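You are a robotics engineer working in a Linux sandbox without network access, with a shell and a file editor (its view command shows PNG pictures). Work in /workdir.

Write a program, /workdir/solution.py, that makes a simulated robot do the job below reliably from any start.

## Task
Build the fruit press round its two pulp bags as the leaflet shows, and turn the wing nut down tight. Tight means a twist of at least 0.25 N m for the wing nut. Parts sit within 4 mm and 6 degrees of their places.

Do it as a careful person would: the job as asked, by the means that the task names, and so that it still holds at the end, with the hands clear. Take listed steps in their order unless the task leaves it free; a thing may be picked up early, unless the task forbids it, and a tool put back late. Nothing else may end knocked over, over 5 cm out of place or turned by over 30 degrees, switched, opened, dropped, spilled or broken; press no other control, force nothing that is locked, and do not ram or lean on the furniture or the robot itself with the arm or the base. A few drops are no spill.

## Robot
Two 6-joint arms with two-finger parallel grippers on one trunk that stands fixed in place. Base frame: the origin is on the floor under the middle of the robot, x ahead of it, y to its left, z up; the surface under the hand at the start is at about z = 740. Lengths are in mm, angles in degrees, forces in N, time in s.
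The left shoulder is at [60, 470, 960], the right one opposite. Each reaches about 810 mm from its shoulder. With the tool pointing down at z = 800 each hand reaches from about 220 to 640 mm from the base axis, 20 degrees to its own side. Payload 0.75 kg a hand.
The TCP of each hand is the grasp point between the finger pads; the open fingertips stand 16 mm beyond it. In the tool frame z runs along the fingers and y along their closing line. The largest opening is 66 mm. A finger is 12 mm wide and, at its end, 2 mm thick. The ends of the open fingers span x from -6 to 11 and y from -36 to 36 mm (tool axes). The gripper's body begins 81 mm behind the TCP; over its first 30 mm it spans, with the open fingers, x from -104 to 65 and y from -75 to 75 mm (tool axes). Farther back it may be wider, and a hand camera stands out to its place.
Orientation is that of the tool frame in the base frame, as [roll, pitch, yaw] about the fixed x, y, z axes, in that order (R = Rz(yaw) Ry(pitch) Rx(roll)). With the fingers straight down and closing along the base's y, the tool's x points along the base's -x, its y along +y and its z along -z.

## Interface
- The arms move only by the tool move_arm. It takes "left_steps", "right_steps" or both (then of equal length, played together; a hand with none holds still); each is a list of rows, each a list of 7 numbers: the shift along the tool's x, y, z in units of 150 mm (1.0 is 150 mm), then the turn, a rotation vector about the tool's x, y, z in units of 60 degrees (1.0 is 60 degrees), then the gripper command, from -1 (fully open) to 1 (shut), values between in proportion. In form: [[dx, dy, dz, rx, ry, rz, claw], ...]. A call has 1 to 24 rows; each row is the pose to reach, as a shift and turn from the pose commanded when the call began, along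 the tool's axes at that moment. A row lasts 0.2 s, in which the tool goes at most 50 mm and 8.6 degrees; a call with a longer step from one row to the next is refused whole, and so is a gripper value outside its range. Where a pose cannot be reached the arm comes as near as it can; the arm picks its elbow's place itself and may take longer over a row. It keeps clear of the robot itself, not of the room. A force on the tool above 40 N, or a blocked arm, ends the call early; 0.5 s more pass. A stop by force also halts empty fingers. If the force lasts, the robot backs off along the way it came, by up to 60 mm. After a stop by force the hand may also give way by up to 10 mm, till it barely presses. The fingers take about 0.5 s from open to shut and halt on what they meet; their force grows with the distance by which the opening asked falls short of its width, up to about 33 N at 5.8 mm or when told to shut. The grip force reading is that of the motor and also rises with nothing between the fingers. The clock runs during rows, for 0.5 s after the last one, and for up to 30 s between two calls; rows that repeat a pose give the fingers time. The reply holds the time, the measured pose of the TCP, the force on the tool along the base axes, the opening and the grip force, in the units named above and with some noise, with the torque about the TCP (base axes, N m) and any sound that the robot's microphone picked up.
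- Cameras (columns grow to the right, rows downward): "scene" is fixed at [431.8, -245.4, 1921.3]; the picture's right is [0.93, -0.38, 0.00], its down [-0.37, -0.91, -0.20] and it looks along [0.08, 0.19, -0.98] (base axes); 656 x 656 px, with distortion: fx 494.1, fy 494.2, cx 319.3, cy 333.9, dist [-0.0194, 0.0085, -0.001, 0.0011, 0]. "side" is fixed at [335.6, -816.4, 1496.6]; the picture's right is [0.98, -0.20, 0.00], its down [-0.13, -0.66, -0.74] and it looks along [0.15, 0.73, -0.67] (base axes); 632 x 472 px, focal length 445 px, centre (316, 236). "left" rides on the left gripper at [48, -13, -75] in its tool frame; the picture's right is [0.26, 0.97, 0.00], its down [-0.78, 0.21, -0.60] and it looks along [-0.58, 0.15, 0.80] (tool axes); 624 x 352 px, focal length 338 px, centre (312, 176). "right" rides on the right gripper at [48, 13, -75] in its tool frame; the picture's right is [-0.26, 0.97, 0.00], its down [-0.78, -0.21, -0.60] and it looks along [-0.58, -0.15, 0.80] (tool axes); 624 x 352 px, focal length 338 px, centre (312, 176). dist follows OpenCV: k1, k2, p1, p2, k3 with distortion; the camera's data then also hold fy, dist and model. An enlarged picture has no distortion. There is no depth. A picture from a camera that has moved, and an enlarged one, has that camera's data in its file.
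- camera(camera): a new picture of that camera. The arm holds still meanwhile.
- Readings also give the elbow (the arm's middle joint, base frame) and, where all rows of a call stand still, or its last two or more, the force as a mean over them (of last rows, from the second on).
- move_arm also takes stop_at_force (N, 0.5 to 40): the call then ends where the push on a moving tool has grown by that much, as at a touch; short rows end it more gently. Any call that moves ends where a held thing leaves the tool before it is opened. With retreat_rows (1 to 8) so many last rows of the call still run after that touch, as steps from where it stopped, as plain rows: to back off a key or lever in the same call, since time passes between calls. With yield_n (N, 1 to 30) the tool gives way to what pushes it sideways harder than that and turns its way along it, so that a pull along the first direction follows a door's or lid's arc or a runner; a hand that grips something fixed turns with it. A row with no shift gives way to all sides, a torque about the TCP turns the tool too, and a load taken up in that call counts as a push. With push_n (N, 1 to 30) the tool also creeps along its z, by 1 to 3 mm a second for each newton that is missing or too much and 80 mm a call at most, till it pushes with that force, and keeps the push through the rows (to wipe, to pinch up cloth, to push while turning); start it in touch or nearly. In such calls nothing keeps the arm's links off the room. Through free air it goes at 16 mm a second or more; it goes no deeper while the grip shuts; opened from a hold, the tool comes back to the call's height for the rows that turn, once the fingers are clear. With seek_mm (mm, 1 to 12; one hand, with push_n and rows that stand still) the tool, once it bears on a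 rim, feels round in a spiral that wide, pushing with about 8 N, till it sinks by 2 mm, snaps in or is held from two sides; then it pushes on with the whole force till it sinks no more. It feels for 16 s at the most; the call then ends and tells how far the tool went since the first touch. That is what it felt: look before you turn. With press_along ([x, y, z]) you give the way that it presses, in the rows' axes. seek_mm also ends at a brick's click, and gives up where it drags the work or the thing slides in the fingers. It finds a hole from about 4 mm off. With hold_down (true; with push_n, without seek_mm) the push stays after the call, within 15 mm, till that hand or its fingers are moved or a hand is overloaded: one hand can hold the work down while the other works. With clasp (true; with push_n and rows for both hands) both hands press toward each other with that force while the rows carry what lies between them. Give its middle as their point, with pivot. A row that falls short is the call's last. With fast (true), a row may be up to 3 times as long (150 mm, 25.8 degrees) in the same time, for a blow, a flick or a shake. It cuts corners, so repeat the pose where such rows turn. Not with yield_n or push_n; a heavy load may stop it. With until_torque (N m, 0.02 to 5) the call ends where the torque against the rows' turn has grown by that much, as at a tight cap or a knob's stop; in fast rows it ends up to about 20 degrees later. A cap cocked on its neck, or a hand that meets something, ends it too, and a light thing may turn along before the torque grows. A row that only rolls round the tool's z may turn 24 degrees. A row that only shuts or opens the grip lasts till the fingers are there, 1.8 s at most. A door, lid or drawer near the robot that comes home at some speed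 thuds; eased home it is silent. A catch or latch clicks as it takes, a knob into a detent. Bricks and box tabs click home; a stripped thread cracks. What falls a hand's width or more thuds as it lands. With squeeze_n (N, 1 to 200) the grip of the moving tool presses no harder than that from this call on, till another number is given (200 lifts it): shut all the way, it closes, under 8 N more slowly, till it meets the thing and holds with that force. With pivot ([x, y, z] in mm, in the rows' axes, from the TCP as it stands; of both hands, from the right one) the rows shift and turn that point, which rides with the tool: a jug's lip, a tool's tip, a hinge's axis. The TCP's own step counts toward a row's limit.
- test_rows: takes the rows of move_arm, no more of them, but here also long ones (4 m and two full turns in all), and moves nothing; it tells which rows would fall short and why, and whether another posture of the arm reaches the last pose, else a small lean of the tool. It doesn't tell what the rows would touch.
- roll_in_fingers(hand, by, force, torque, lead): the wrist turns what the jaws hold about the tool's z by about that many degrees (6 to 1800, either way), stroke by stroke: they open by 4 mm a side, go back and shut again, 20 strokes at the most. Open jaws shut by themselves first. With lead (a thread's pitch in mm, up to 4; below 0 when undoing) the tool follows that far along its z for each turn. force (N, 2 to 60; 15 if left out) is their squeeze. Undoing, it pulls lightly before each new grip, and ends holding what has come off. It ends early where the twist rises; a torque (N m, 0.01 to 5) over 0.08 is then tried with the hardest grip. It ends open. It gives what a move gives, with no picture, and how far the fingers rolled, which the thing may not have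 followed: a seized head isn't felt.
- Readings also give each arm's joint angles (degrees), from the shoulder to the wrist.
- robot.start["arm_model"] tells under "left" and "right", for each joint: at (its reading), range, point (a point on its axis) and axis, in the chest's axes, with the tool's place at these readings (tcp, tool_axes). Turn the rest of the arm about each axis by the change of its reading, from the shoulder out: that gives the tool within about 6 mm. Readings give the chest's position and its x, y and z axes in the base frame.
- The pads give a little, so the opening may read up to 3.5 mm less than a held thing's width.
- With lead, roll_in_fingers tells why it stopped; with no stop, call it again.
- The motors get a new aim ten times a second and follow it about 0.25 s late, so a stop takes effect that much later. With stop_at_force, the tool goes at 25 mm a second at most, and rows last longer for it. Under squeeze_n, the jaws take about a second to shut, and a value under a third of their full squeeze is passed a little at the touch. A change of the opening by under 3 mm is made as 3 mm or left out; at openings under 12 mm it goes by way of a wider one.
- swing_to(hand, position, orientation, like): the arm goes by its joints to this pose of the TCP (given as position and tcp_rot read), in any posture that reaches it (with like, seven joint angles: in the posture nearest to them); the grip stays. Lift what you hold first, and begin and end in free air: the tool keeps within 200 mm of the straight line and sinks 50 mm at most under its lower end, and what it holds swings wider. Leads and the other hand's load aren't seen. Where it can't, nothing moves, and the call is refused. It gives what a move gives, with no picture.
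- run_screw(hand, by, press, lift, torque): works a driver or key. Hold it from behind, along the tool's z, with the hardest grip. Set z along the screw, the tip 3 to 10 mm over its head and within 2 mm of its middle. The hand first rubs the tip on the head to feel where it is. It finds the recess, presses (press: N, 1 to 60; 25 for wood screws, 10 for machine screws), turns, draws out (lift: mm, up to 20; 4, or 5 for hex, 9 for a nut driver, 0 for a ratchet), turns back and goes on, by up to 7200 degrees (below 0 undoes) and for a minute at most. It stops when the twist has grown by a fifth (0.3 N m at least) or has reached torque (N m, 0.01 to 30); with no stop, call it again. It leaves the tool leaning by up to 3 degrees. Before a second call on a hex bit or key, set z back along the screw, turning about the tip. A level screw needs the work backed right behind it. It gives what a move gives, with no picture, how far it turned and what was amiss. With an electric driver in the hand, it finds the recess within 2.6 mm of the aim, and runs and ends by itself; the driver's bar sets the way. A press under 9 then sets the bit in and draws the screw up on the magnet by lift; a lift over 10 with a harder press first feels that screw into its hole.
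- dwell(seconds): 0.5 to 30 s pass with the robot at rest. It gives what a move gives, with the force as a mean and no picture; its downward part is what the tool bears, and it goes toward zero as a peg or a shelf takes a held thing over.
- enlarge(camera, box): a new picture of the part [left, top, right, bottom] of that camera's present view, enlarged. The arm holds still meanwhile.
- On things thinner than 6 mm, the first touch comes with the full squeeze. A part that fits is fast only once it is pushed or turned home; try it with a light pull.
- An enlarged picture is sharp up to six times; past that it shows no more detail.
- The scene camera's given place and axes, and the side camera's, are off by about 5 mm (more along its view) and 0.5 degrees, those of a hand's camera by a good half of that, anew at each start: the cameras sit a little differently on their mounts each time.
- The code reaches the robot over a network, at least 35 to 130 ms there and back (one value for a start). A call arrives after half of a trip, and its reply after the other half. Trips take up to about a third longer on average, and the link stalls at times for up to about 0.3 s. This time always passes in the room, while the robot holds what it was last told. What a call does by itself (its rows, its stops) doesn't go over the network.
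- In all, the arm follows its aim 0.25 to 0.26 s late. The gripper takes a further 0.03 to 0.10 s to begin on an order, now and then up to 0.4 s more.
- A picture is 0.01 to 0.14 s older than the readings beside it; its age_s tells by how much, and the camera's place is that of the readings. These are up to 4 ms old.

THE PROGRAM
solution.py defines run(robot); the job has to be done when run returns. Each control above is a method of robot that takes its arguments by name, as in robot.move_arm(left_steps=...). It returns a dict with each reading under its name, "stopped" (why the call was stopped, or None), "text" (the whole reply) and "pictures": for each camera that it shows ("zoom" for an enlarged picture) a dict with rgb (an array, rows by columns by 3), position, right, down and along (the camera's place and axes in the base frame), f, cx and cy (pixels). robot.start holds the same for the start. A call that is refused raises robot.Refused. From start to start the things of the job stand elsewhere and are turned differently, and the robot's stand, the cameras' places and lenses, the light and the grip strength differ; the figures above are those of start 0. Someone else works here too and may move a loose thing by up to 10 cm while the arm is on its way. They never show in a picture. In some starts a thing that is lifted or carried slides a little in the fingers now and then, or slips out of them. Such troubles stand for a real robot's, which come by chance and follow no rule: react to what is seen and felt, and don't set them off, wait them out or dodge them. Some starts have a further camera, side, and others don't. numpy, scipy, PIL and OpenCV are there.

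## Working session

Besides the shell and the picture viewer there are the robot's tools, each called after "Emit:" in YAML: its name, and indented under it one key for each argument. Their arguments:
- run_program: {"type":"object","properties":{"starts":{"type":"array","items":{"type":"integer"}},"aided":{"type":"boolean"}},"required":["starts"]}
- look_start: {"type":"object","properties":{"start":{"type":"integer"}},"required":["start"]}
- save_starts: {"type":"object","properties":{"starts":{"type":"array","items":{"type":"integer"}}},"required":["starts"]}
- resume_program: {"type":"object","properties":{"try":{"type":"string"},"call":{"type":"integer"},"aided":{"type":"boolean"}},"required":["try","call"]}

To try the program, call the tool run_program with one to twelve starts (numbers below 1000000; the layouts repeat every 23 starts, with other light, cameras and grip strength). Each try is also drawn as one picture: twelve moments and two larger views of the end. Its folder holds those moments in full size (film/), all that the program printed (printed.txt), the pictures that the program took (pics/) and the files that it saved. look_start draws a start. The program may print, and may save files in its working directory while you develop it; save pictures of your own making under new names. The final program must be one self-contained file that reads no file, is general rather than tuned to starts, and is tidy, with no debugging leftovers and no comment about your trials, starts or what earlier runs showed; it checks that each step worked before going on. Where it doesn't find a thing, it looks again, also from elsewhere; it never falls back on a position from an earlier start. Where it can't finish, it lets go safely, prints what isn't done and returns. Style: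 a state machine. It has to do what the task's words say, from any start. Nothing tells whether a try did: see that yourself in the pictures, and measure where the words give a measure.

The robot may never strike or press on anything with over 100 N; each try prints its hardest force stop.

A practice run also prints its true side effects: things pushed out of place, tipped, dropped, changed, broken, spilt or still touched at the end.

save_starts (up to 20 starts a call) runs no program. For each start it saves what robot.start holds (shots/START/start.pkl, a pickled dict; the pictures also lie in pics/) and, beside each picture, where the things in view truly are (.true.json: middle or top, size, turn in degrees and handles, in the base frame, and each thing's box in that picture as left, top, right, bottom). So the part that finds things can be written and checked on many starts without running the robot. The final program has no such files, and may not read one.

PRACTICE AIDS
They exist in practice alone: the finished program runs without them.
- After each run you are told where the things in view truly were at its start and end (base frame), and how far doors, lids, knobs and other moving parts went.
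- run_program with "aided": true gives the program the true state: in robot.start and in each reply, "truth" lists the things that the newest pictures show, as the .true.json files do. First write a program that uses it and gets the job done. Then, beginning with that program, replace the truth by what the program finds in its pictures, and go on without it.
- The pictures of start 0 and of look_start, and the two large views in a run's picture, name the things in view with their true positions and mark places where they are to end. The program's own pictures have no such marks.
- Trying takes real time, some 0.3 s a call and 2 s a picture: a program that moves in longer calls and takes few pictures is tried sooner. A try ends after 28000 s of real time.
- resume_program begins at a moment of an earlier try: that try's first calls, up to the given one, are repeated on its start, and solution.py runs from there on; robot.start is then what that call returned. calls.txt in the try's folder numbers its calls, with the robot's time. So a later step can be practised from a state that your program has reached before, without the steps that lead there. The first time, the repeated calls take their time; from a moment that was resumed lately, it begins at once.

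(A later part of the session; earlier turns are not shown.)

```bash
cd /workdir; cat src/20_kit.py src/25_parts.py src/35_finder.py
```

```text
# ---------------------------------------------------------------- the bench

TABLE, MAT, RACK, FLOOR, SPINDLE_TOP = 740.0, 752.0, 776.0, 818.0, 982.0
MAT_OUTLINE = oblong(330, 860) + [-50, 0]
SOCKETS = [oblong(39.4, 19.2) + [38.2 + x, 258.2 + y] for x in (-33, 33) for y in range(-92, 93, 46)]

GROUND = Solids.box((-255, 600), (-590, 590), (TABLE - 40, TABLE)) + Solids.prism(MAT_OUTLINE, TABLE - 10, MAT)
RACK_SOLID = Solids.union(Solids.prism(outline, MAT - 10, RACK) for outline in SOCKETS)
BENCH = GROUND + RACK_SOLID
BENCH_EDGES = Edges.union([Edges.wall(MAT_OUTLINE, 0, MAT, "top", 16),
                           *(Edges.wall(outline, 0, RACK, "top", 14) for outline in SOCKETS)])
OTHER_EDGES = Edges.union([Edges.wall(oblong(900, 1180) + [195, 0], 0, TABLE, "top", 30),
                           Edges.wall(MAT_OUTLINE, TABLE, MAT, "foot", 16),
                           *(Edges.wall(outline, MAT, RACK, "foot sides", 14) for outline in SOCKETS),
                           *(Edges.wall(oblong(31.4, 11.4)[::-1] + outline.mean(0), 0, RACK, "top", 14)
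                             for outline in SOCKETS)])
# The counter beside the table and the leaflet's stand, with room for what lies on them.
FURNITURE = Solids.box((-300, 600), (-900, -600), (700, 830)) + Solids.box((370, 600), (-320, 320), (700, 1050))


# ---------------------------------------------------------------- the parts

class Kind:
    """A sort of part, in a frame about its middle whose z is up in the finished press.

    shape: its convex pieces and its visible edges. weight: in kg. tint: ranges of redness and yellowness
    next to wood. rests: the directions that may point up. twins: the turns that leave it as it is.
    pinches: where the jaws can take it, each as closing line, middle, width and merit; the fingers
    may lean about the closing line by any multiple of lean. contrast: how clearly its edges show.
    """

    def __init__(self, name, count, shape, weight, tint, rests, twins, pinches, lean=10, contrast=1.0):
        self.name, self.count, self.weight, self.pinches = name, count, weight, pinches
        self.lean, self.contrast = lean, contrast
        self.tint, self.twins = np.array(tint), np.array(twins)
        pieces, self.edges = shape
        self.solids = Solids.union(map(Solids.hull, pieces))
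        self.core = self.solids.grown(-0.8 if len(pieces) > 1 else -3.5)
        self.points, self.normals = skin(pieces, 240)
        self.corners = np.unique(np.concatenate(pieces), axis=0)
        self.outline = np.vstack([self.corners, self.edges.points[::max(1, len(self.edges) // 44)]])
        self.dots = np.vstack([self.outline, self.points[::2]])
        self.rests = [self.resting(unit(up)) for up in rests]

    def resting(self, up):
        """The pose in which the part lies on the mat with that side up."""
        R = Rotation.align_vectors([Z], [up])[0].as_matrix()
        return pose(R, (MAT - (self.corners @ up).min()) * Z)

    def matches(self, view, points):
        """Which of the points show this kind's colour in a view."""
        tints = view.colours(points)[:, None, 1:] - view.wood
        return ((tints > self.tint[:, ::2]) & (tints < self.tint[:, 1::2])).all(2).any(1)


class Part:
    def __init__(self, kind, T, quality=1.0):
        self.kind, self.pose, self.quality = kind, T, quality

    @property
    def solids(self):
        return self.kind.solids.at(self.pose)

    @property
    def core(self):
        return self.kind.core.at(self.pose)

    @property
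    def edges(self):
        return self.kind.edges.at(self.pose)

    @property
    def middle(self):
        return self.pose[:3, 3]

    @property
    def points(self):
        return apply(self.pose, np.vstack([self.kind.points, self.kind.edges.points]))


def bodies(parts):
    return Solids.union(part.solids for part in parts)


def spins(count, *flips):
    """The turns about z, and the half turns about other axes, that leave a shape as it is."""
    return [turn(Z, 360 * i / count) @ flip
            for flip in (np.eye(4), *(turn(axis, 180) for axis in flips)) for i in range(count)]


def plain(outline, height, rounding):
    """A prism; its rounded edges make it look smaller than it is."""
    piece = prism(outline, -height / 2, height / 2)
    return [piece], Edges.hull(piece * (1 - np.asarray(rounding) / np.ptp(piece, axis=0)))


def bore(radius, low, high, count=12):
    return Edges.wall(circle(radius, count)[::-1], low, high, "top foot")


def base_shape():
    """The pan with its slotted ring and its spindle, in the world frame."""
    outer, inner = (circle(apothem / np.cos(np.radians(18)), 10) for apothem in (67.8, 52.6))
    spout = np.array([(-104, 16, 806), (-128.8, 8.1, 793.8), (-128.8, -8.1, 793.8), (-104, -16, 806)])
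    pieces = [prism(circle(106, 14), 780, 809), prism(outer, 800, FLOOR), prism(circle(7.2, 12), FLOOR, SPINDLE_TOP),
              np.vstack([spout, spout * [1, 1, 0] + 785 * Z]),
              *(prism(circle(11, 8) + 92 * heading(a)[:2], MAT, 785) for a in (60, 180, 300))]
    return pieces, Edges.union([
        Edges.wall(outer, 0, FLOOR + 1, "top"), Edges.wall(inner, 0, FLOOR - 0.3, "top"),
        Edges.wall(circle(104, 64), 0, 809, "top", 12), Edges.wall(circle(99, 64)[::-1], 0, 809, "top", 12),
        Edges.wall(circle(7, 24), FLOOR + 10, SPINDLE_TOP - 4, "sides", 10),
        *(Edges.line(a, b, Z, normal, 6) for a, b, normal in zip(spout, spout[1:], (Y, -X, -Y)))])


def sleeve_shape():
    return ring(8, 9.6, -40, 40, 8), Edges.wall(circle(9.4, 16), -40, 40, step=12) + bore(8, -40, 40, 16)


def hoop_shape():
    edges = Edges.wall(circle(71.6, 40), -9.5, 9.5, step=12) + bore(55.8, 5, 9.5, 40)
    return ring(55.8, 72, -9.5, 9.5, 20), edges


def plate_shape():
    pieces, edges = plain(oblong(72, 34), 12, (0.2, 0.2, 0.8))
    return pieces, edges + Edges.wall(circle(8.5, 12)[::-1], 0, 5.6, "top") + Edges.wall(circle(8.5, 12), -5.6, 0, "foot")


def nut_shape():
    wing = np.array([(x, s * y, z) for x, y, *zs in ((14, 7.2, -7.3, 12.6), (45, 4.9, 7.3, 23))
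                     for z in zs for s in (1, -1)])
    pieces = [prism(circle(17, 14), -13, 13), wing, wing * [-1, -1, 1]]
    edges = Edges.union([Edges.wall(circle(17, 20), -13, 13), bore(7.5, -13, 13, 10), *map(Edges.hull, pieces[1:])])
    return pieces, edges[Solids.union(map(Solids.hull, pieces)).distance(edges.points) > -1]


def across_segment(radius, cut, zs):
    """Pinches from the flat to the round side of a segment; off its middle they squeeze it out."""
    ys = (0, 10, -10, 15, -15, 19, -19)
    widths = [np.sqrt(radius ** 2 - max(abs(y) - 5, 0) ** 2) - cut for y in ys]
    return [(X, ((width + cut - radius) / 2, y, z), width, -(y / 11) ** 2) for y, width in zip(ys, widths) for z in zs]


def scoops():
    """Pinches for a bag that has fallen over: one finger works its way under an end, the other bears on top."""
    pinches = []
    for apart, askew, aside in itertools.product((24, 31), (0, 20, -20, 40, -40), (0, 10, -10, 20, -20)):
        back, y, _ = apart * heading(askew)
        ends = [((13 - aside ** 2 / 200, aside, 43), (-19.5, aside + y, 43 - back))]
        ends += [((-13.5, aside - y, 43), (19.5 - aside ** 2 / 100, aside, 43 - back))] * (abs(aside) < 15)
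        pinches += [(unit(b - a), (a + b) / 2, np.linalg.norm(b - a) + 2, -5 - (askew / 25) ** 2 - (aside / 14) ** 2)
                    for a, b in np.array(ends)]
    return pinches


WOOD, MIRROR = [(-0.25, 0.25, -0.14, 1)], [(-1, 0.2, -1, 1)]
RED, PULP, IRON = [(0.28, 2, -1, 1), (-0.2, 2, -1, -0.14)], [(-0.08, 0.7, -1, -0.14)], [(-1, 0.0, -1, -0.11)]

BASE = Kind("base", 1, base_shape(), 1.0, RED, [], spins(1), [])
SLEEVE = Kind("sleeve", 1, sleeve_shape(), 0.03, MIRROR, [Z, X], spins(18, X),
              [(X, (0, 0, z), 19, 0) for z in (0, 14, 24, 31)], 90, 0.78)
STAVE = Kind("stave", 10, plain(oblong(10, 30), 120, 1.05), 0.025, WOOD,
             [X, Z, Y, (1, 0, 1.1), (0, 1, 1.2), (1, 0.45, 0), (1, 0, 0.3)], spins(2, X),
             [(Y, (0, 0, z), 30, merit) for z, merit in ((0, 0), (25, 0), (42, 0), (52, 0), (55, -1))]
             + [(X, (0, y, z), 10, -y / 10) for y in (0, 8) for z in (0, 25, 42, 52)])
HOOP = Kind("hoop", 1, hoop_shape(), 0.12, RED, [Z], spins(24),
            [(X, (63.9, 0, z), 16.2, merit) for z, merit in ((-1, 0), (3, -1))])
BAG = Kind("bag", 2, plain(segment(50.9, 11.9), 86, (0.7, 3.4, 5.6)), 0.15, PULP, [Z, X, -X, (-1, 0.2, 0), (-1, 0.45, 0)], spins(1, X),
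           across_segment(50.9, 11.9, (0, 20, 31)) + scoops(), contrast=0.92)
BOARD = Kind("board", 2, plain(segment(51.7, 8.5), 22, (0.8, 1, 1.1)), 0.05, WOOD,
             [Z, (0.45, 0, 1), (-0.45, 0, 1), (0, 0.45, 1), (0, -0.45, 1)], spins(1, X),
             across_segment(51.7, 8.5, (0, 4))
             + [(Z, (x, y, 0), 22, -1) for x, y in ((10, 0), (-11, 0), (-11, 36), (2, 25))])
BLOCK = Kind("block", 2, plain(oblong(22, 80), 24, 0.8), 0.03, WOOD, [Z, Y], spins(2, X),
             [(axis, y * Y + side * np.cross(axis, Y), width, -y / 30)
              for axis, width in ((X, 22), (Z, 24)) for y in (0, 18, 31) for side in (0, 4)])
PLATE = Kind("plate", 1, plate_shape(), 0.15, IRON, [Z], spins(2, X),
             [(Y, (x, 0, 0), 34, -x / 15) for x in (0, 14, 27)] + [(Z, (26, 0, 0), 12, -2)])
NUT = Kind("nut", 1, nut_shape(), 0.1, RED, [Z, Y, -Z, (0.4, 0, 1), (0, 0.4, 1)], spins(2),
           [(Y, (0, 0, z), 34, 0) for z in (-5, 0, 5)] + [(Y, (33, 0, 10), 12, -2), (Z, (0, 11, 0), 26, -1)])
KINDS = (HOOP, BAG, NUT, PLATE, BOARD, BLOCK, SLEEVE, STAVE)


# ---------------------------------------------------------------- finding the parts

def on_bench(points):
    return (points[..., 0] > -262) & (points[..., 0] < 300) & (np.abs(points[..., 1]) < 560)


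def fit_part(kind, T, views, cover, sigmas=(3, 3, 3, 5, 5, 4), coarse=(4, 3, 2), count=200):
    views = [view for view in views if view.inside(view.project(T[:3, 3]), -60)]
    fit = Fit(kind.edges, T, views, shift(T[:3, 3]), spread(sigmas), cover, kind.core)
    return fit.solve(coarse, count=count, keep=2)


def tinted(part, views, cover):
    """The share of a part's faces that show its colour."""
    points, normals = apply(part.pose, part.kind.points), part.kind.normals @ part.pose[:3, :3].T
    cover, matches = cover + part.solids.grown(-1), [[False]]
    for view in views:
        good = ((unit(view.eye - points) * normals).sum(1) > 0.3) & view.inside(view.project(points))
        good[good] = ~(view.cover + cover).hide(points[good], view.eye)
        matches.append(part.kind.matches(view, points[good]))
    return np.concatenate(matches).mean()


class Finder:
    """Explains the edges in an overhead view and some close views by parts, one after the other."""
    SURE, LIKELY = 0.58, 0.46

    def __init__(self, top, views, built):
        self.top, self.views, self.parts = top, [top, *views], []
        self.solids, self.doubtful = Solids(), []
        self.claimed = [np.zeros(view.size[::-1], np.uint8) for view in self.views]
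        self.claim(BENCH_EDGES + OTHER_EDGES, bodies(built))
        for part in built:
            self.accept(part)

    def claim(self, edges, cover):
        for view, mask in zip(self.views, self.claimed):
            shown = edges[view.shown(edges, (RACK_SOLID + cover).grown(-1))]
            ends = view.project(shown.points[:, None] + shown.halves[:, None] * [[1], [-1]])
            cv2.polylines(mask, ends.round().astype(np.int32), False, 1, 3)

    def accept(self, part):
        self.parts.append(part)
        self.solids += part.solids
        self.claim(part.edges, self.solids)

    def lacking(self, kind):
        return kind.count - sum(part.kind is kind for part in self.parts)

    def oddness(self, kind, poses):
        """By how many mm a part would sink into the ground, float, or lean out over what it rests on."""
        points = apply(poses, kind.outline)
        gaps = (BENCH + self.solids).distance(points, 30)
        lowest = np.maximum(gaps.min(-1, keepdims=True), 0)
        reach = np.where((gaps < lowest + 6)[..., None], (points - poses[..., None, :3, 3]) @ AROUND[::2].T, -60).max(-2)
        return (np.maximum(-GROUND.distance(points, 0).min(-1) - 1, 0) + 0.5 * np.maximum(lowest[..., 0] - 1, 0)
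                + 0.7 * np.maximum(-reach.min(-1) - 4, 0))

    def guesses(self, kind, most):
        """Likely poses of a kind of part among the edges that nothing explains yet, the best first."""
        views = [view.without(mask) for view, mask in zip(self.views, self.claimed)]
        top, random = views[0], np.random.default_rng(most)
        edges = kind.edges[random.permutation(len(kind.edges))[:70]]
        results = []
        for order, rest in enumerate(kind.rests):
            alike = (angle_between(kind.twins[:, :3, :3] @ rest[2, :3], rest[2, :3]) < 1).sum()
            poses = turn(Z, np.arange(0, 360 / alike, 7.5)) @ rest
            if rest[2, 3] > MAT + 55:
                found = top.scan(kind.edges, poses, 300, level=1, tile=64)
                scatter, heights, tries = [2, 2, 0, 1.5, 1.5, 9], [0, -12], 4 * most
            else:
                found = top.scan(kind.edges, poses, 300)
                scatter, heights, tries = [1.5, 1.5, 0, 7, 7, 3], [0, -12, 0, -5, 10, -12, -3, 24, 5, 16], most
            plausible = (T for T in found[on_bench(found[:, :3, 3])]
                         if kind.matches(top, apply(T, kind.points[::6])).mean() > 0.3
                         and self.solids.hide(apply(T, kind.points[::6]), top.eye).mean() < 0.7)
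            for T in itertools.islice(plausible, tries):
                ray = (top.eye - T[:3, 3]) / (top.eye - T[:3, 3])[2]
                change = random.normal(size=(120, 6)) * scatter * (random.random((120, 6)) < 0.45)
                change[:10] = 0
                change[:, :3] += np.outer(np.resize(heights, 120), ray)
                trials = shift(T[:3, 3]) @ motion(change) @ pose(T[:3, :3])
                support, count = np.sum([view.rate(edges, trials, 3, True) for view in views
                                         if view is top or view.sees(T[:3, 3], self.parts[0].solids)], axis=0)
                score = support / (count + 15) - 0.012 * self.oddness(kind, trials) - 0.01 * order
                results.append((score.max(), trials[score.argmax()]))
        return [T for _, T in sorted(results, key=lambda result: -result[0])]

    def judge(self, part):
        """How well a part explains edges that nothing else does; zero if it cannot be there."""
        cover = RACK_SOLID + self.solids
        if ((GROUND + self.solids).distance(part.points, 0).clip(-6, -2).mean() < -2.25
                or (RACK_SOLID.distance(part.points, 0) < -3).mean() > 0.3 or tinted(part, self.views, cover) < 0.55):
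            return 0.0
        edges, support, count = part.edges, 0.0, 5.0 + len(self.views) / 1.5
        for view, mask in zip(self.views, self.claimed):
            shown = edges[view.shown(edges, cover + part.core)]
            if len(shown):
                u, v = view.project(shown.points).round().astype(int).T
                weight = 1 - 0.9 * mask[v, u]
                support, count = support + weight @ view.probe(shown, 0.7)[2], count + weight.sum()
        return support / count / part.kind.contrast - 0.01 * self.oddness(part.kind, part.pose)

    def consider(self, kind, T, *scope):
        """Fits a part from a rough pose, and accepts it or keeps it in mind."""
        part = Part(kind, fit_part(kind, T, self.views, RACK_SOLID + self.solids, *scope).pose)
        part.quality = self.judge(part)
        (self.accept if part.quality > self.SURE else self.doubtful.append)(part)
        return part.quality > self.SURE

    def seek(self, kind, most, patience):
        for T in self.guesses(kind, most):
            if not self.lacking(kind) or patience <= 0:
                break
            if self.solids.grown(3).hide(apply(T, kind.points[::4]), self.top.eye).mean() < 0.75:
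                patience -= not self.consider(kind, T)

    def find(self, hints):
        """All the loose parts that show; hints are parts as they lay before."""
        first = len(self.parts)
        for part in sorted(hints, key=lambda part: -part.quality):
            if self.lacking(part.kind):
                self.consider(part.kind, part.pose, (1.5, 1.5, 1, 1.5, 1.5, 2))
        for most, kind in itertools.product((6, 12, 24), KINDS):
            if self.lacking(kind):
                self.seek(kind, most + 2 * self.lacking(kind), most // 2 + self.lacking(kind))
                for part in sorted(self.doubtful, key=lambda part: (part.kind is not kind, -part.quality))[:3]:
                    if part.kind is kind and self.lacking(kind) and most > 6:
                        self.doubtful.remove(part)
                        self.consider(kind, part.pose, (7, 7, 7, 11, 11, 9), (7, 5, 3, 2), 720)
        while self.doubtful:
            for part in self.doubtful:
                part.quality = self.judge(part) if self.lacking(part.kind) else 0
            self.doubtful = sorted((part for part in self.doubtful if part.quality > self.LIKELY),
                                   key=lambda part: part.quality)
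            if self.doubtful:
                self.accept(self.doubtful.pop())
        return self.parts[first:]
```

```bash
cd /workdir; cat mock.py; sed -n 115,150p tmp/src_v2/45_arm.py; cat devstarts.py | head -c 600; cat lg
```

```text
"""Kinematic mock: perfect arms, no pictures. usage: ./py mock.py layouts..."""
import sys, os, pickle, time, traceback, numpy as np, dev
import warnings; warnings.simplefilter('ignore')
def one(l):
    os.makedirs(f'/workdir/tmp/mock{l}',exist_ok=True); os.chdir(f'/workdir/tmp/mock{l}')
    G={'__name__':'sol'}; exec(compile(open('/workdir/lib.py').read()+open('/workdir/devlog.py').read(),'sol.py','exec'),G)
    class S: pass
    s=S(); s.__dict__=G; K={k.name:k for k in s.KINDS}
    o=pickle.load(open('/workdir/tmp/data.pkl','rb'))[l]
    class Robot:
        class Refused(Exception): pass
        def __init__(r):
            r.start=dev.start(l); r.t=0; r.q={h:np.delete(r.start[h+'_joint angles'],2).astype(float) for h in s.HANDS}; r.open={h:66. for h in s.HANDS}; r.b=None; r.gripped={}
        def reply(r):
            d=dict(time=r.t,stopped=None,text='')
            for h in s.HANDS:
                T=s.forward(h,r.q[h]); d.update({h+'_position':T[:3,3],h+'_tcp_rot':s.Rotation.from_matrix(T[:3,:3]).as_euler('xyz',degrees=True),h+'_joint angles':np.insert(r.q[h],2,0),h+'_opening':r.open[h],h+'_contact_force':[0,0,0],h+'_moment':[0,0,0],h+'_finger_force':0})
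            return d
        def swing_to(r,hand,position,orientation,like): r.q[hand]=np.delete(like,2); r.t+=2.5; return r.reply()
        def dwell(r,seconds): r.t+=seconds; return r.reply()
        def move_arm(r,**k):
            for h in s.HANDS:
                if h+'_steps' in k:
                    rows=np.array(k[h+'_steps']); T=s.forward(h,r.q[h]); prev=T; assert len(rows)<=24
                    for row in rows:
                        N=T@s.motion(row[:6]*[150,150,150,60,60,60]); d=s.twist(s.inv(prev)@N); prev=N
                        if np.linalg.norm(d[:3])>50 or np.linalg.norm(d[3:])>8.6: raise r.Refused(f'step {d}')
                        r.q[h]=s.joints_near(h,r.q[h],N)
                    r.open[h]=max(33*(1-rows[-1,6]),r.gripped.get(h,0)); r.t+=.5+.2*len(rows)
            return r.reply()
        def camera(r,camera):
            a=[a for a in r.b.cell.arms if a.hand==camera][0]; T=s.forward(camera,r.q[camera])@a.calibration.given_mount
            return dict(pictures={camera:dict(rgb=np.zeros((352,624,3),np.uint8),position=T[:3,3],right=T[:3,0],down=T[:3,1],along=T[:3,2],f=338,cx=312,cy=176)})
        def enlarge(r,camera,box): return dict(pictures=dict(zoom=dict(rgb=np.zeros((64,64,3),np.uint8),f=338,cx=32,cy=32)))
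    r=Robot(); b=r.b=s.Builder(s.Spy(r)); c=b.cell
    def find_press():
        for a in c.arms: a.swing(s.PARKED); a.calibration.base=o['hands'][a.hand][2].base
        c.scene=o['scene']; c.stands=s.RACK_SOLID+s.TRUNK.at(a.calibration.base)
    def survey(*a):
        for a in c.arms: c.park(a)
        if not c.loose and len(c.built)==1:
            c.loose=[s.Part(K[n],T,q) for n,T,q in pickle.load(open(f'/workdir/tmp/parts{l}.pkl','rb')) if q>.5]
            for p in c.loose: p.pose=s.shift(max(0,-s.GROUND.distance(p.points,5).min()-1)*s.Z)@p.pose
        else: raise s.Trouble('skip')
    c.press_zoom=lambda *a:c.zoom(890*s.Z,140); c.find_press,c.survey=find_press,survey; c.measure=lambda part,*a,**k:s.Part(part.kind,part.pose,.8); G['locate_camera']=lambda *a:None
    s.Slack.lag=lambda self,q,ch:0*q; s.Slack.learn=lambda *a:None
    take=G['take']
    def take2(cell,taking,*a):
        r.gripped[taking.arm.hand]=taking.width; return take(cell,taking,*a)
    G['take']=take2
    rec=b.recover; skipped=[]
    def recover():
        if not b.jobs: return s.State.FINISH
        skipped.append(b.job.kind.name); b.troubles=0
        for a in c.arms: a.hold(None); r.q[a.hand]=s.PARKED.copy(); a.read(r.reply()); a.aim=s.forward(a.hand,a.q)
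        c.built.append(s.Part(b.job.kind,b.job.goals[0])); b.jobs.pop(0); return s.State.CHOOSE if b.jobs else s.State.FINISH
    b.recover=recover
    hold=s.Arm.hold
    def hold2(a,load):
        if not load: r.gripped.pop(a.hand,None)
        hold(a,load)
    s.Arm.hold=hold2; out=[]; G['_print']=lambda *a,**k:print(*a,**k) if 'file' in k else out.append(' '.join(map(str,a)))
    t=time.process_time()
    try: b.run()
    except Exception: out.append(traceback.format_exc()[-900:])
    return f'{l}: sim {r.t:.0f}s pics {s.D.pics} calls {s.D.calls} cpu {time.process_time()-t:.0f} | '+' | '.join(out)
if __name__=='__main__':
    from multiprocessing import Pool
    for o in Pool(2).imap(one,list(map(int,sys.argv[1:])) or range(23)): print(o,flush=True)
        return both[apart.argmin()]

    def swing(self, q):
        """Goes to the readings q by the joints, in halves where the tool would sweep far or sink."""
        way = forward(self.hand, np.linspace(self.q, q, 9))[:, :3, 3]
        if (np.linalg.norm(way - np.linspace(way[0], way[-1], 9), axis=1).max() > 150
                or way[:, 2].min() < way[[0, -1], 2].min() - 30):
            self.swing((self.q + q) / 2)
            return self.swing(q)
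        aim = q - self.slack.lag(q, q - self.q)
        T = forward(self.hand, aim)
        self.call(self.robot.swing_to, hand=self.hand, position=T[:3, 3].tolist(), orientation=roll_pitch_yaw(T),
                  like=np.insert(aim, 2, 0).tolist())
        self.aim = T

    def play(self, aims, **options):
        for first in range(0, len(aims), 24):
            steps = twist(inv(self.aim) @ aims[first:first + 24]) / [150, 150, 150, 60, 60, 60]
            rows = np.c_[steps, np.full(len(steps), self.claw)].tolist()
            self.call(self.robot.move_arm, **{f"{self.hand}_steps": rows}, **options)
            self.aim = aims[first:first + 24][-1]

    def glide(self, *tools, pace=14.0, free=True):
        """Moves the tool on straight lines through world poses, by pace mm a row. Free: it touches nothing."""
        path, changes, here = [self.q], [], self.tool
        for T in tools:
            step, first = twist(inv(here) @ T), len(path) - 1
            count = int(max(np.linalg.norm(step[:3]) / pace, np.linalg.norm(step[3:]) / 4)) + 1
            for stop in between(here, T, np.arange(1, count + 1) / count):
                path.append(self.joints(stop, path[-1]))
                changes.append(path[-1] - path[max(first, len(path) - 1 - int(20 / pace + 1))])
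            here = T
        aims = path[1:] - self.slack.lag(np.array(path[1:]), np.array(changes))
        self.play(forward(self.hand, np.vstack([aims, aims[-1]])))
        if free:
            self.slack.learn(aims[-1], self.q, changes[-1], np.abs(path[-1] - path[0]).sum())
STARTS={(334,113,1005,269,-104,1074):0,(322,147,1035,310,-171,1106):1,(282,62,1065,349,-229,1070):2,(330,126,1037,275,-89,1081):3,(338,99,1043,268,-104,1066):4,(344,78,1033,296,-193,1132):5,(345,69,1004,343,-238,1042):6,(328,130,1005,324,-138,1005):7,(325,138,1030,264,-116,1072):8,(273,94,1085,325,-137,1039):9,(281,68,1045,316,-158,1093):10,(344,74,1004,322,-145,1049):11,(274,91,1076,314,-163,1106):12,(308,175,1060,340,-91,1004):13,(319,152,1063,334,-115,1005):14,(332,119,1005,325,-137,1062):15,(324,141,1005,304,-180,1097):16,(332,119,1005,302,-184,1107):17,(340,95,1004,330,-126,1004):18,(344,#!/bin/bash
# lg run start from to : compact log
awk -v a=${3:-0} -v b=${4:-99999} '{c=substr($2,2)+0; if(c>=a&&c<=b) print}' /workdir/runs/$(printf %03d $1)_start$2/log.txt | sed -E 's/ u[0-9]+ +/ /; s/\[ +/[/g; s/ +/ /g; s/\. / /g; s/\.\]/]/g; s/, /,/g' | cut -c1-${W:-230}
```

```bash
cd /workdir; cat src/30_vision.py
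```

```text
# ---------------------------------------------------------------- pictures

MIX = np.array([[0.33, 0.34, 0.33], [1.2, -1.2, 0], [0, 0.7, -0.7]], np.float32)


def shades(colours):
    """Log brightness, redness and yellowness; a change of light or colour cast only shifts them."""
    return np.log(colours) @ MIX.T


def edginess(slope):
    return slope ** 2 / (slope ** 2 + 0.03 ** 2)


def camera_pose(picture):
    u, _, v = np.linalg.svd(np.column_stack([picture[k] for k in ("right", "down", "along")]))
    return pose(u @ v, picture["position"])


class View:
    """A picture with its camera's pose in the world, that pose's covariance, and the robot's bodies that cover it."""
    BINS = 8

    def __init__(self, image, T, focal, centre, cover=Solids()):
        self.image, self.T, self.focal, self.cover = image, T, focal, cover
        self.doubt = np.zeros((6, 6))
        self.centre = np.asarray(centre, float)
        self.size = np.array(image.shape[1::-1])
        self.maps = {}

    @classmethod
    def of(cls, picture, T, cover=Solids()):
        image = cv2.GaussianBlur(picture["rgb"].astype(np.float32), (0, 0), 0.7) + 12
        return cls(image, T, picture["f"], (picture["cx"] - 0.5, picture["cy"] - 0.5), cover)

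    @classmethod
    def overhead(cls, views, xs, ys, scale=1.3):
        """Pictures taken from one spot, joined into one that looks straight down on a part of the bench."""
        T = pose(np.diag([1, -1, -1]), views[0].eye)
        size = (int((xs[1] - xs[0]) * scale), int((ys[1] - ys[0]) * scale))
        focal = scale * (T[2, 3] - MAT)
        centre = (scale * (T[0, 3] - xs[0]), scale * (ys[1] - T[1, 3]))
        joined = cls(np.zeros((size[1], size[0], 3), np.float32), T, focal, centre, views[0].cover)
        filled = np.zeros(size[::-1], bool)
        for view in views:
            H = joined.lens @ T[:3, :3].T @ view.T[:3, :3] @ np.linalg.inv(view.lens)
            image = cv2.warpPerspective(view.image, H, size, borderMode=cv2.BORDER_REPLICATE)
            inside = np.pad(np.ones(view.size[::-1] - 6, np.uint8), 3)
            inside = cv2.warpPerspective(inside, H, size, flags=cv2.INTER_NEAREST) > 0
            shared = inside & filled
            if shared.sum() > 500:
                image *= np.median((joined.image[shared] / image[shared])[::7], axis=0)
            joined.image[inside & ~filled] = image[inside & ~filled]
            filled |= inside
        joined.image[~filled] = joined.image[filled][::50].mean(0)
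        return joined

    @property
    def eye(self):
        return self.T[:3, 3]

    @property
    def lens(self):
        return np.array([[self.focal, 0, self.centre[0]], [0, self.focal, self.centre[1]], [0, 0, 1]])

    def project(self, points):
        local = (points - self.eye) @ self.T[:3, :3]
        return self.focal * local[..., :2] / np.maximum(local[..., 2:], 1e-3) + self.centre

    def on_level(self, pixels, height):
        """The points at a height that the pixels show."""
        rays = np.concatenate([(pixels - self.centre) / self.focal, np.ones(pixels.shape[:-1] + (1,))], -1)
        rays = rays @ self.T[:3, :3].T
        return self.eye + rays * ((height - self.eye[2]) / rays[..., 2])[..., None]

    def inside(self, pixels, border=3):
        return ((pixels > border) & (pixels < self.size - 1 - border)).all(-1)

    def sees(self, point, cover=Solids()):
        return self.inside(self.project(point)) and not (self.cover + cover).hide(point[None], self.eye)[0]

    def wood(self):
        """The redness and yellowness of the bench's wood in this picture."""
        tints = shades(self.image[::8, ::8]).reshape(-1, 3)[:, 1:]
        return np.median(tints[tints[:, 1] > np.percentile(tints[:, 1], 60)], axis=0)

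    def shown(self, edges, cover=Solids()):
        """Which of the edges (world frame) are in the picture and not hidden."""
        good = edges.facing(self.eye) & self.inside(self.project(edges.points))
        good[good] = ~(self.cover + cover).hide(edges.points[good], self.eye)
        return good

    def colours(self, points):
        pixels = np.clip(self.project(points).round().astype(int), 0, self.size - 1)
        return shades(self.image[pixels[..., 1], pixels[..., 0]])

    def edge_map(self, level):
        """Edge strength for each direction, shrunk by 2 ** level and widened by one of its cells."""
        if not self.maps:
            image = cv2.transform(cv2.log(self.image), MIX)
            gx, gy = (cv2.Sobel(image, -1, i, 1 - i, scale=1 / 8) for i in (1, 0))
            xx, xy, yy = (cv2.GaussianBlur(cv2.transform(m, np.ones((1, 3), np.float32)), (0, 0), 0.8)
                          for m in (gx * gx, gx * gy, gy * gy))
            slope = np.sqrt(cv2.magnitude(xx - yy, 2 * xy))
            across = cv2.phase(xx - yy, 2 * xy) / 2
            v, u = np.indices(slope.shape, np.float32)
            du, dv = np.cos(across), np.sin(across)
            crest = (slope > 0.008) & (slope >= np.maximum(cv2.remap(slope, u + du, v + dv, cv2.INTER_LINEAR),
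                                                           cv2.remap(slope, u - du, v - dv, cv2.INTER_LINEAR)))
            off = np.abs((across[crest][:, None] * self.BINS / np.pi - np.arange(self.BINS)) % self.BINS
                         - self.BINS / 2)
            thin = np.zeros(slope.shape + (self.BINS,), np.uint8)
            thin[crest] = 255 * edginess(slope[crest])[:, None] * np.clip(2.4 - 2 * off, 0, 1)
            self.maps["thin"] = thin
        if level not in self.maps:
            cell = 2 ** level
            pooled = cv2.dilate(self.maps["thin"], np.ones((cell, cell)), anchor=(0, 0))[::cell, ::cell]
            wide = cv2.dilate(pooled, np.ones((3, 3)))
            soft = cv2.addWeighted(wide, 0.75, cv2.blur(wide, (3, 3)), 0.25, 0)
            self.maps[level] = cv2.addWeighted(soft, 1.0, cv2.blur(wide, (11, 11)), -0.5, 0)
        return self.maps[level]

    def trace(self, edges, poses, own_side):
        """Column, row and direction of each stretch at each pose, and whether it shows."""
        P = (self.lens @ (inv(self.T) @ poses)[:, :3]).astype(np.float32)
        u, v, w = (P[:, :, :3] @ edges.points.T.astype(np.float32) + P[:, :, 3:]).swapaxes(0, 1)
        du, dv, dw = (P[:, :, :3] @ edges.halves.T.astype(np.float32)).swapaxes(0, 1)
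        w = np.maximum(w, 1e-3)
        u, v = u / w, v / w
        way = np.rint(np.arctan2(dv - v * dw, du - u * dw) * (self.BINS / np.pi)).astype(int) % self.BINS
        facing = edges.facing(apply(inv(poses), self.eye[None])[:, 0]) if own_side else np.ones(u.shape, bool)
        return u, v, way, facing

    def rate(self, edges, poses, slack, own_side=False):
        """Summed edge strength and number of stretches for each pose of the edges, to within slack mm."""
        depth = np.linalg.norm(apply(poses[0], edges.points).mean(0) - self.eye)
        level = int(np.clip(round(np.log2(slack * self.focal / depth / 1.5)), 0, 4))
        u, v, way, good = self.trace(edges, poses, own_side)
        good &= (u > 0) & (v > 0) & (u < self.size[0] - 1) & (v < self.size[1] - 1)
        u, v = ((c * good + 0.5).astype(int) >> level for c in (u, v))
        return (self.edge_map(level)[v, u, way] * good).sum(1) / 255, good.sum(1)

    def without(self, mask):
        """This view with the edges under a mask all but wiped from its edge maps."""
        self.edge_map(2)
        view = copy.copy(self)
        view.maps = {"thin": self.maps["thin"] >> 2 * mask[..., None]}
        return view

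    def scan(self, edges, poses, most, level=2, tile=48):
        """Slides the edges, in each of the poses, over this overhead view; gives the best matches."""
        cell, pad, height = 2 ** level, 160 >> level, poses[0, 2, 3]
        table = self.edge_map(level)
        rows, columns = table.shape[:2]
        places = self.on_level((np.mgrid[:columns, :rows].T + 0.5) * cell - 0.5, height)
        planes = np.pad(np.moveaxis(table, 2, 0), ((0, 1), (pad, pad + tile), (pad, pad + tile)))
        windows = np.lib.stride_tricks.sliding_window_view(np.ascontiguousarray(planes), (tile, tile), (1, 2))
        best, which = np.zeros((2, rows + tile, columns + tile), np.float32)
        for row, column in itertools.product(range(0, rows, tile), range(0, columns, tile)):
            middle = np.minimum([row + tile // 2, column + tile // 2], [rows - 1, columns - 1])
            u, v, way, good = self.trace(edges, shift(places[tuple(middle)] * [1, 1, 0]) @ poses, True)
            pick = np.argsort(~good, axis=1, kind="stable")[:, :good.sum(1).max()]
            u, v, way, good = (np.take_along_axis(a, pick, 1) for a in (u, v, way, good))
            u, v = ((c + 0.5).astype(int) >> level for c in (u, v))
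            total = windows[np.where(good, way, self.BINS), v - middle[0] + row + pad,
                            u - middle[1] + column + pad].sum(1, dtype=np.uint16)
            score = total / (255 * good.sum(1) + 500).astype(np.float32)[:, None, None]
            best[row:row + tile, column:column + tile] = score.max(0)
            which[row:row + tile, column:column + tile] = score.argmax(0)
        smooth = cv2.GaussianBlur(best[:rows, :columns], (0, 0), 0.7)
        v, u = np.nonzero((smooth == cv2.dilate(smooth, np.ones((5, 5)))) & (smooth > 0.12))
        order = np.argsort(-smooth[v, u])[:most]
        v, u = v[order], u[order]
        return shift(places[v, u] * [1, 1, 0]) @ poses[which[v, u].astype(int)]

    def probe(self, edges, slack):
        """For each stretch (world frame): its normal in the picture, the offset in pixels of the likeliest
        edge along that normal, and how clear that edge is."""
        middle = self.project(edges.points)
        half = self.project(edges.points + edges.halves) - middle
        normal = unit(half[:, ::-1] * [1, -1])
        slack = np.maximum(slack * self.focal / np.linalg.norm(edges.points - self.eye, axis=1), 1.0)[:, None]
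        reach = int(min(2.2 * slack.max(), 30)) + 2
        steps = np.arange(-reach, reach + 1.0)
        grid = (middle[:, None, None] + np.linspace(-0.7, 0.7, 4)[:, None, None] * half[:, None, None]
                + steps[:, None] * normal[:, None, None]).astype(np.float32).reshape(len(middle), -1, 2)
        strip = cv2.remap(self.image, grid, None, cv2.INTER_LINEAR, borderMode=cv2.BORDER_REPLICATE)
        strip = strip.reshape(len(middle), 4, -1, 3).sum(1)
        change = (strip[:, 2:] - strip[:, :-2]) / strip.mean(1, keepdims=True) @ MIX.T
        slope = np.sqrt(np.einsum("ijk,ijk->ij", change, change)) / 2
        low, mid, high = slope[:, :-2], slope[:, 1:-1], slope[:, 2:]
        offset = steps[2:-2] + np.clip((high - low) / (4 * mid - 2 * low - 2 * high + 1e-9), -0.5, 0.5)
        clear = edginess(mid) * ((mid >= low) & (mid >= high))
        best = np.arange(len(middle)), (clear * mid ** 0.25 * np.exp(-0.5 * (offset / slack) ** 2)).argmax(1)
        return normal, offset[best], clear[best] * np.exp(-0.5 * (offset[best] / slack[:, 0]) ** 2)


class Fit:
    """Moves a set of edges until they lie on the edges in some views.

    The pose is frame @ motion(d) @ inv(frame) @ start, where d has the given covariance beforehand.
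    """

    def __init__(self, edges, start, views, frame, covariance, cover=Solids(), body=Solids()):
        self.edges, self.views, self.frame, self.covariance = edges, views, frame, covariance
        self.cover, self.body = cover, body
        self.local = inv(frame) @ start
        self.prior = np.linalg.inv(covariance)
        self.d, self.information = np.zeros(6), np.zeros((6, 6))
        self.support = self.count = 0.0

    @property
    def pose(self):
        return self.frame @ motion(self.d) @ self.local

    @property
    def quality(self):
        return self.support / (self.count + 2)

    @property
    def merit(self):
        return self.support - 0.25 * self.count - 0.3 * self.d @ self.prior @ self.d

    @property
    def doubt(self):
        """The covariance of d that is left after the fit."""
        return np.linalg.inv(self.information + self.prior)

    def seen(self, least=3):
        T = self.pose
        placed, cover = self.edges.at(T), self.cover + self.body.at(T)
        pairs = [(view, self.edges[view.shown(placed, cover)]) for view in self.views]
        return [(view, edges) for view, edges in pairs if len(edges) >= least]

    def search(self, slacks, count=600, keep=4):
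        """Random trials that close in on the best poses; gives a few distinct values of d."""
        random = np.random.default_rng(0)
        root = np.linalg.cholesky(self.covariance)
        seen = [(view, edges[::1 + len(edges) // 160]) for view, edges in self.seen()]
        total = sum(len(edges) for _, edges in seen) + 1
        trials = np.vstack([np.linalg.solve(root, self.d), random.normal(size=(3 * count, 6))])
        for slack, scatter in zip(slacks, (0.4, 0.25, 0.15, 0.08, 0.05)):
            poses = self.frame @ motion(trials @ root.T) @ self.local
            score = sum((view.rate(edges, poses, slack)[0] / total for view, edges in seen),
                        -0.003 * (trials ** 2).sum(1))
            elite = trials[np.argsort(-score)[:24]]
            trials = np.vstack([elite, np.repeat(elite, count // 24, 0)])
            trials[24:] += scatter * random.normal(size=trials[24:].shape) * (random.random(trials[24:].shape) < 0.6)
        places = apply(self.frame @ motion(elite @ root.T) @ self.local, self.edges.points[::7])
        chosen = []
        for i, place in enumerate(places):
            if all(np.abs(place - places[j]).max() > 2 * slacks[-1] for j in chosen):
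                chosen.append(i)
        return elite[chosen[:keep]] @ root.T

    def linearise(self, view, edges, d, slack):
        """The normal equations for one view, with its summed edge strength."""
        F = self.frame @ motion(d)
        placed = edges.at(F @ self.local)
        normal, offset, weight = view.probe(placed, slack)
        ray = (placed.points - view.eye) @ view.T[:3, :3]
        scale = view.focal / ray[:, 2]
        push = np.c_[normal, -(normal * ray[:, :2]).sum(1) / ray[:, 2]] @ view.T[:3, :3].T * scale[:, None]
        push, lever = push @ self.frame[:3, :3], (placed.points - F[:3, 3]) @ self.frame[:3, :3]
        J = np.hstack([push, np.radians(np.cross(lever, push))])
        weighted = J.T * (weight / (0.5 ** 2 + (0.25 * scale) ** 2) / 4)
        return weighted @ J, weighted @ offset, weight.sum()

    def refine(self, slacks):
        """Gauss-Newton steps on the offsets to the nearest edges, with a search width for each step.
        Each view may stray from the others as far as its camera's pose is in doubt."""
        strays = {view: np.zeros(6) for view in self.views}
        doubts = {view: carried(view.doubt, inv(self.frame) @ view.T) for view in self.views}
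        for step, slack in enumerate(slacks):
            if step % 3 == 0:
                seen = self.seen()
            terms, self.support, self.count = {}, 0.0, sum(len(edges) for _, edges in seen)
            for view, edges in seen:
                H, g, support = self.linearise(view, edges, self.d + strays[view], slack)
                K = np.linalg.inv(np.eye(6) + H @ doubts[view])
                terms[view] = K @ H, K @ (g + H @ strays[view])
                self.support += support
            self.information = sum((H for H, _ in terms.values()), np.zeros((6, 6)))
            change = np.linalg.solve(self.information + self.prior, sum(g for _, g in terms.values()) - self.prior @ self.d)
            self.d = self.d + change
            strays.update({view: doubts[view] @ (g - H @ change) for view, (H, g) in terms.items()})
        return self

    def solve(self, coarse, fine=(3, 2, 1.4, 1, 0.7, 0.5, 0.5), count=600, keep=4):
        """Searches coarsely, refines each find, and keeps the best."""
        results = []
        for self.d in [self.d, *self.search(coarse, count, keep)]:
            self.refine(fine)
            results.append((self.merit, self.d, self.information, self.support, self.count))
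        _, self.d, self.information, self.support, self.count = max(results, key=lambda r: r[0])
        return self

    def shake(self, rounds=4):
        """Tries poses that the edges hardly tell from this one, and keeps the best."""
        values, vectors = np.linalg.eigh(self.doubt)
        best = (self.merit, self.d, self.information, self.support, self.count)
        for i, step in itertools.islice(itertools.product((5, 4, 3), (-12, 12)), rounds):
            self.d = best[1] + step * np.sqrt(values[i]) * vectors[:, i]
            self.refine((2.5, 2, 1.4, 1, 0.7, 0.5))
            if self.merit > best[0]:
                best = (self.merit, self.d, self.information, self.support, self.count)
        _, self.d, self.information, self.support, self.count = best
        return self


def locate_camera(view, built, cover=Solids()):
    """Corrects a view's pose by the bench and the base, the first of the built parts; gives the fit,
    or None if it is not clear."""
    doubt, view.doubt = view.doubt, np.zeros((6, 6))
    covariance = 2 * doubt + spread([0.7] * 3 + [0.2] * 3)
    reach = np.linalg.norm(view.eye - MAT * Z)
    blur = np.sqrt(np.trace(covariance[:3, :3]) + np.trace(covariance[3:, 3:]) * (np.radians(reach) / 2) ** 2)
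    fit = Fit(BENCH_EDGES + built[0].edges, np.eye(4), [view], view.T, covariance, cover + bodies(built[1:]),
              BENCH.grown(-0.8) + built[0].core)
    if blur > 8:
        fit.solve([s for s in (12, 8, 5, 3, 2) if s < blur], (4, 3, 2, 2, 1.4, 1, 1, 0.7, 0.5), 1200, 8).shake()
    else:
        fit.solve((3, 2), count=240, keep=2)
    if fit.quality < 0.6 or fit.count < 25:
        view.doubt = doubt
        return None
    view.T, view.doubt = inv(fit.pose) @ view.T, fit.doubt
    return fit


def find_kit(picture):
    """The base frame's pose in the world, from a picture of the scene camera."""
    view = View.overhead([View.of(picture, camera_pose(picture))], (150, 1000), (-800, 800), 0.7)
    rim = Edges.union(Edges.wall(circle(radius, 40), 0, 0, "top", 20) for radius in (104, 69))
    centres = view.scan(rim, shift([812 * Z]), 5, level=0, tile=200)[:, :3, 3] * [1, 1, 0]
    poses = (shift(centres)[:, None] @ turn(Z, np.arange(0, 360, 1.0))).reshape(-1, 4, 4)
    if not len(poses):
        raise Trouble("the press is not in view")
    marks = BENCH_EDGES + BASE.edges
    return inv(poses[view.rate(marks[marks.first[:, 2] > 0.9][::3], poses, 4)[0].argmax()])
```

```bash
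cd /workdir; sed -n 1,60p src/10_geometry.py; grep -n "^def \|^class \|    def " src/10_geometry.py | sed -n 12,80p; sed -n 1,75p src/40_arm_model.py; grep -n "^def \|^class \|    def " src/40_arm_model.py | tail -14
```

```text
"""Builds the fruit press round its two pulp bags and turns the wing nut down tight.

Lengths are in mm and angles in degrees. The world frame has its z along the
spindle, its x away from the spout, and the heights of the robot's base frame.
A pose is a 4 x 4 matrix; most functions also take stacks of poses.
"""
import copy
import enum
import functools
import itertools

import cv2
import numpy as np
from scipy.spatial import ConvexHull
from scipy.spatial.transform import Rotation

X, Y, Z = np.eye(3)


class Trouble(Exception):
    """A step did not work out."""


class Stopped(Trouble):
    """A move ended early."""


# ---------------------------------------------------------------- poses

def unit(v):
    v = np.asarray(v, float)
    return v / (np.linalg.norm(v, axis=-1, keepdims=True) + 1e-12)


def rot(v):
    """Rotation matrices for rotation vectors."""
    v = np.radians(np.asarray(v, float))
    angle = np.linalg.norm(v, axis=-1)[..., None, None]
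    K = np.zeros(v.shape + (3,))
    K[..., 2, 1], K[..., 0, 2], K[..., 1, 0] = v[..., 0], v[..., 1], v[..., 2]
    K = K - K.swapaxes(-1, -2)
    return np.eye(3) + np.sinc(angle / np.pi) * K + np.sinc(angle / (2 * np.pi)) ** 2 / 2 * (K @ K)


def pose(R=np.eye(3), p=(0, 0, 0)):
    R, p = np.asarray(R, float), np.asarray(p, float)
    T = np.zeros(np.broadcast_shapes(R.shape[:-2], p.shape[:-1]) + (4, 4))
    T[..., :3, :3], T[..., :3, 3], T[..., 3, 3] = R, p, 1
    return T


def shift(p):
    return pose(p=p)


def turn(axis, angle):
    return pose(rot(np.multiply.outer(angle, axis)))


def inv(T):
81:def heading(angle):
89:def azimuth(v):
93:def angle_between(a, b):
97:def between(A, B, parts):
102:def spread(sigmas):
106:def carried(covariance, T):
115:class Solids:
119:    def __init__(self, planes=np.zeros((0, PLANES, 4)), corners=np.zeros((0, CORNERS, 3)), margin=0.0):
127:    def hull(cls, points):
133:    def prism(cls, outline, low, high):
137:    def box(cls, xs, ys, zs):
141:    def union(cls, many):
145:    def __add__(self, other):
148:    def at(self, T):
151:    def grown(self, margin):
154:    def distance(self, points, reach=60.0):
158:    def gap(self, points, radii, most):
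170:    def hide(self, points, eye):
190:class Edges:
193:    def __init__(self, table):
199:    def line(cls, a, b, first, second, step=7.0):
206:    def hull(cls, points, step=7.0):
214:    def wall(cls, outline, low, high, rims="top foot sides", step=7.0):
230:    def union(cls, many):
233:    def __add__(self, other):
236:    def __getitem__(self, which):
239:    def __len__(self):
242:    def at(self, T):
247:    def facing(self, eye):
254:def circle(radius, count=32):
258:def oblong(x, y):
262:def prism(outline, low, high):
266:def ring(inner, outer, low, high, count):
272:def skin(pieces, count):
284:def segment(radius, cut, count=14):


# ---------------------------------------------------------------- the arms' geometry

HANDS = ("left", "right")
SIDE = {"left": 1, "right": -1}
OTHER = {"left": "right", "right": "left"}
OFFSET, UPPER_ARM, FOREARM, HAND = 59.55, 300.0, 300.0, 199.75
LOWEST = np.array([-175, -103, 21, -177, -103, -177.0])
HIGHEST = np.array([175, 70, 177, 177, 125, 177.0])
PARKED = np.array([0, -60, 122, 0, 112, 0.0])
FULL_OPENING = 66.0
TRUNK = Solids.union([Solids.box((-250, 212), (-620, 620), (700, 866)),
                      *(Solids.prism(circle(100, 8) + (60, y), 830, 1010) for y in (-470, 470))])


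def links(hand, q):
    """The frames of the six joints and of the tool, in the robot's base frame."""
    side = SIDE[hand]
    T = shift((60, 470 * side, 960))
    frames = []
    for joint, (step, axis) in enumerate((((0, 0, 0), -side * Z), ((0, 0, 0), Y), ((OFFSET, 0, UPPER_ARM), Y),
                                          ((0, 0, 0), -side * X), ((FOREARM, 0, 0), Y), ((0, 0, 0), -side * X))):
        T = T @ pose(rot(np.multiply.outer(q[..., joint] - 90 * (joint == 2), axis)), step)
        frames.append(T)
    return frames + [T @ pose(rot(90 * Y), HAND * X)]


def forward(hand, q):
    return links(hand, q)[-1]


def axes(hand, frames):
    """The direction and a point of each joint's axis."""
    signs = (-SIDE[hand], 1, 1, -SIDE[hand], 1, -SIDE[hand])
    return (np.stack([s * T[..., :3, c] for T, s, c in zip(frames, signs, (2, 1, 1, 0, 1, 0))], -2),
            np.stack([T[..., :3, 3] for T in frames[:6]], -2))


def jacobian(hand, q):
    """Shift of the TCP and turn of the tool for one degree of each joint, along the base axes."""
    frames = links(hand, q)
    axis, point = axes(hand, frames)
    lever = np.radians(np.cross(axis, frames[-1][..., None, :3, 3] - point))
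    return np.concatenate([lever, axis], -1).swapaxes(-1, -2)


def gravity(hand, q, load=0.0):
    """The torque (N m) of the links' weight and of a load (kg) at the TCP about each joint."""
    frames = links(hand, q)
    axis, point = axes(hand, frames)
    torque = np.zeros(q.shape)
    for joint, mass, place in ((1, 0.79, (21, 0, 226)), (3, 0.73, (187, 0, 0)), (5, 0.96, (103, 0, 18)),
                               (5, load, (HAND, 0, 0))):
        lever = apply(frames[joint], np.array([place], float)) - point
        moment = lever[..., 0] * axis[..., 1] - lever[..., 1] * axis[..., 0]
        torque[..., :joint + 1] += 9.81e-3 * mass * moment[..., :joint + 1]
    return torque


def inverse(hand, T):
    """Both wrist postures (second last axis) for tool poses in the base frame; NaN beyond reach."""
    side = -SIDE[hand]
    wrist = T[..., :3, 3] - HAND * T[..., :3, 2] - (60, -470 * side, 960)
    span, upper = np.linalg.norm(wrist, axis=-1), np.hypot(OFFSET, UPPER_ARM)
    crook = np.arctan2(OFFSET, UPPER_ARM)
    waist = np.arctan2(wrist[..., 1], wrist[..., 0])
    with np.errstate(invalid="ignore"):
        shoulder = (np.arccos(wrist[..., 2] / span) - crook
                    - np.arccos((upper ** 2 + span ** 2 - FOREARM ** 2) / (2 * upper * span)))
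        elbow = np.pi + crook - np.arccos((upper ** 2 + FOREARM ** 2 - span ** 2) / (2 * upper * FOREARM))
    forearm = (rot(np.multiply.outer(np.degrees(waist), Z))
               @ rot(np.multiply.outer(np.degrees(shoulder + elbow) - 90, Y)))
    M = forearm.swapaxes(-1, -2) @ T[..., :3, :3] @ rot(-90 * Y)
    return np.degrees(np.stack([np.stack([
100:    def __init__(self, hand, mount):
106:    def placement(self, values):
110:    def bend(self, q, values):
116:    def mount(self):
119:    def frames(self, q):
123:    def tool(self, q):
126:    def joints(self, T):
132:    def camera(self, q):
139:    def expect(self, q):
144:    def learn(self, q, T, information):
166:def finger_points(zs, across):
180:def finger_solids(opening):
185:def fill_hand():
200:def hand_points(tools, opening):
```

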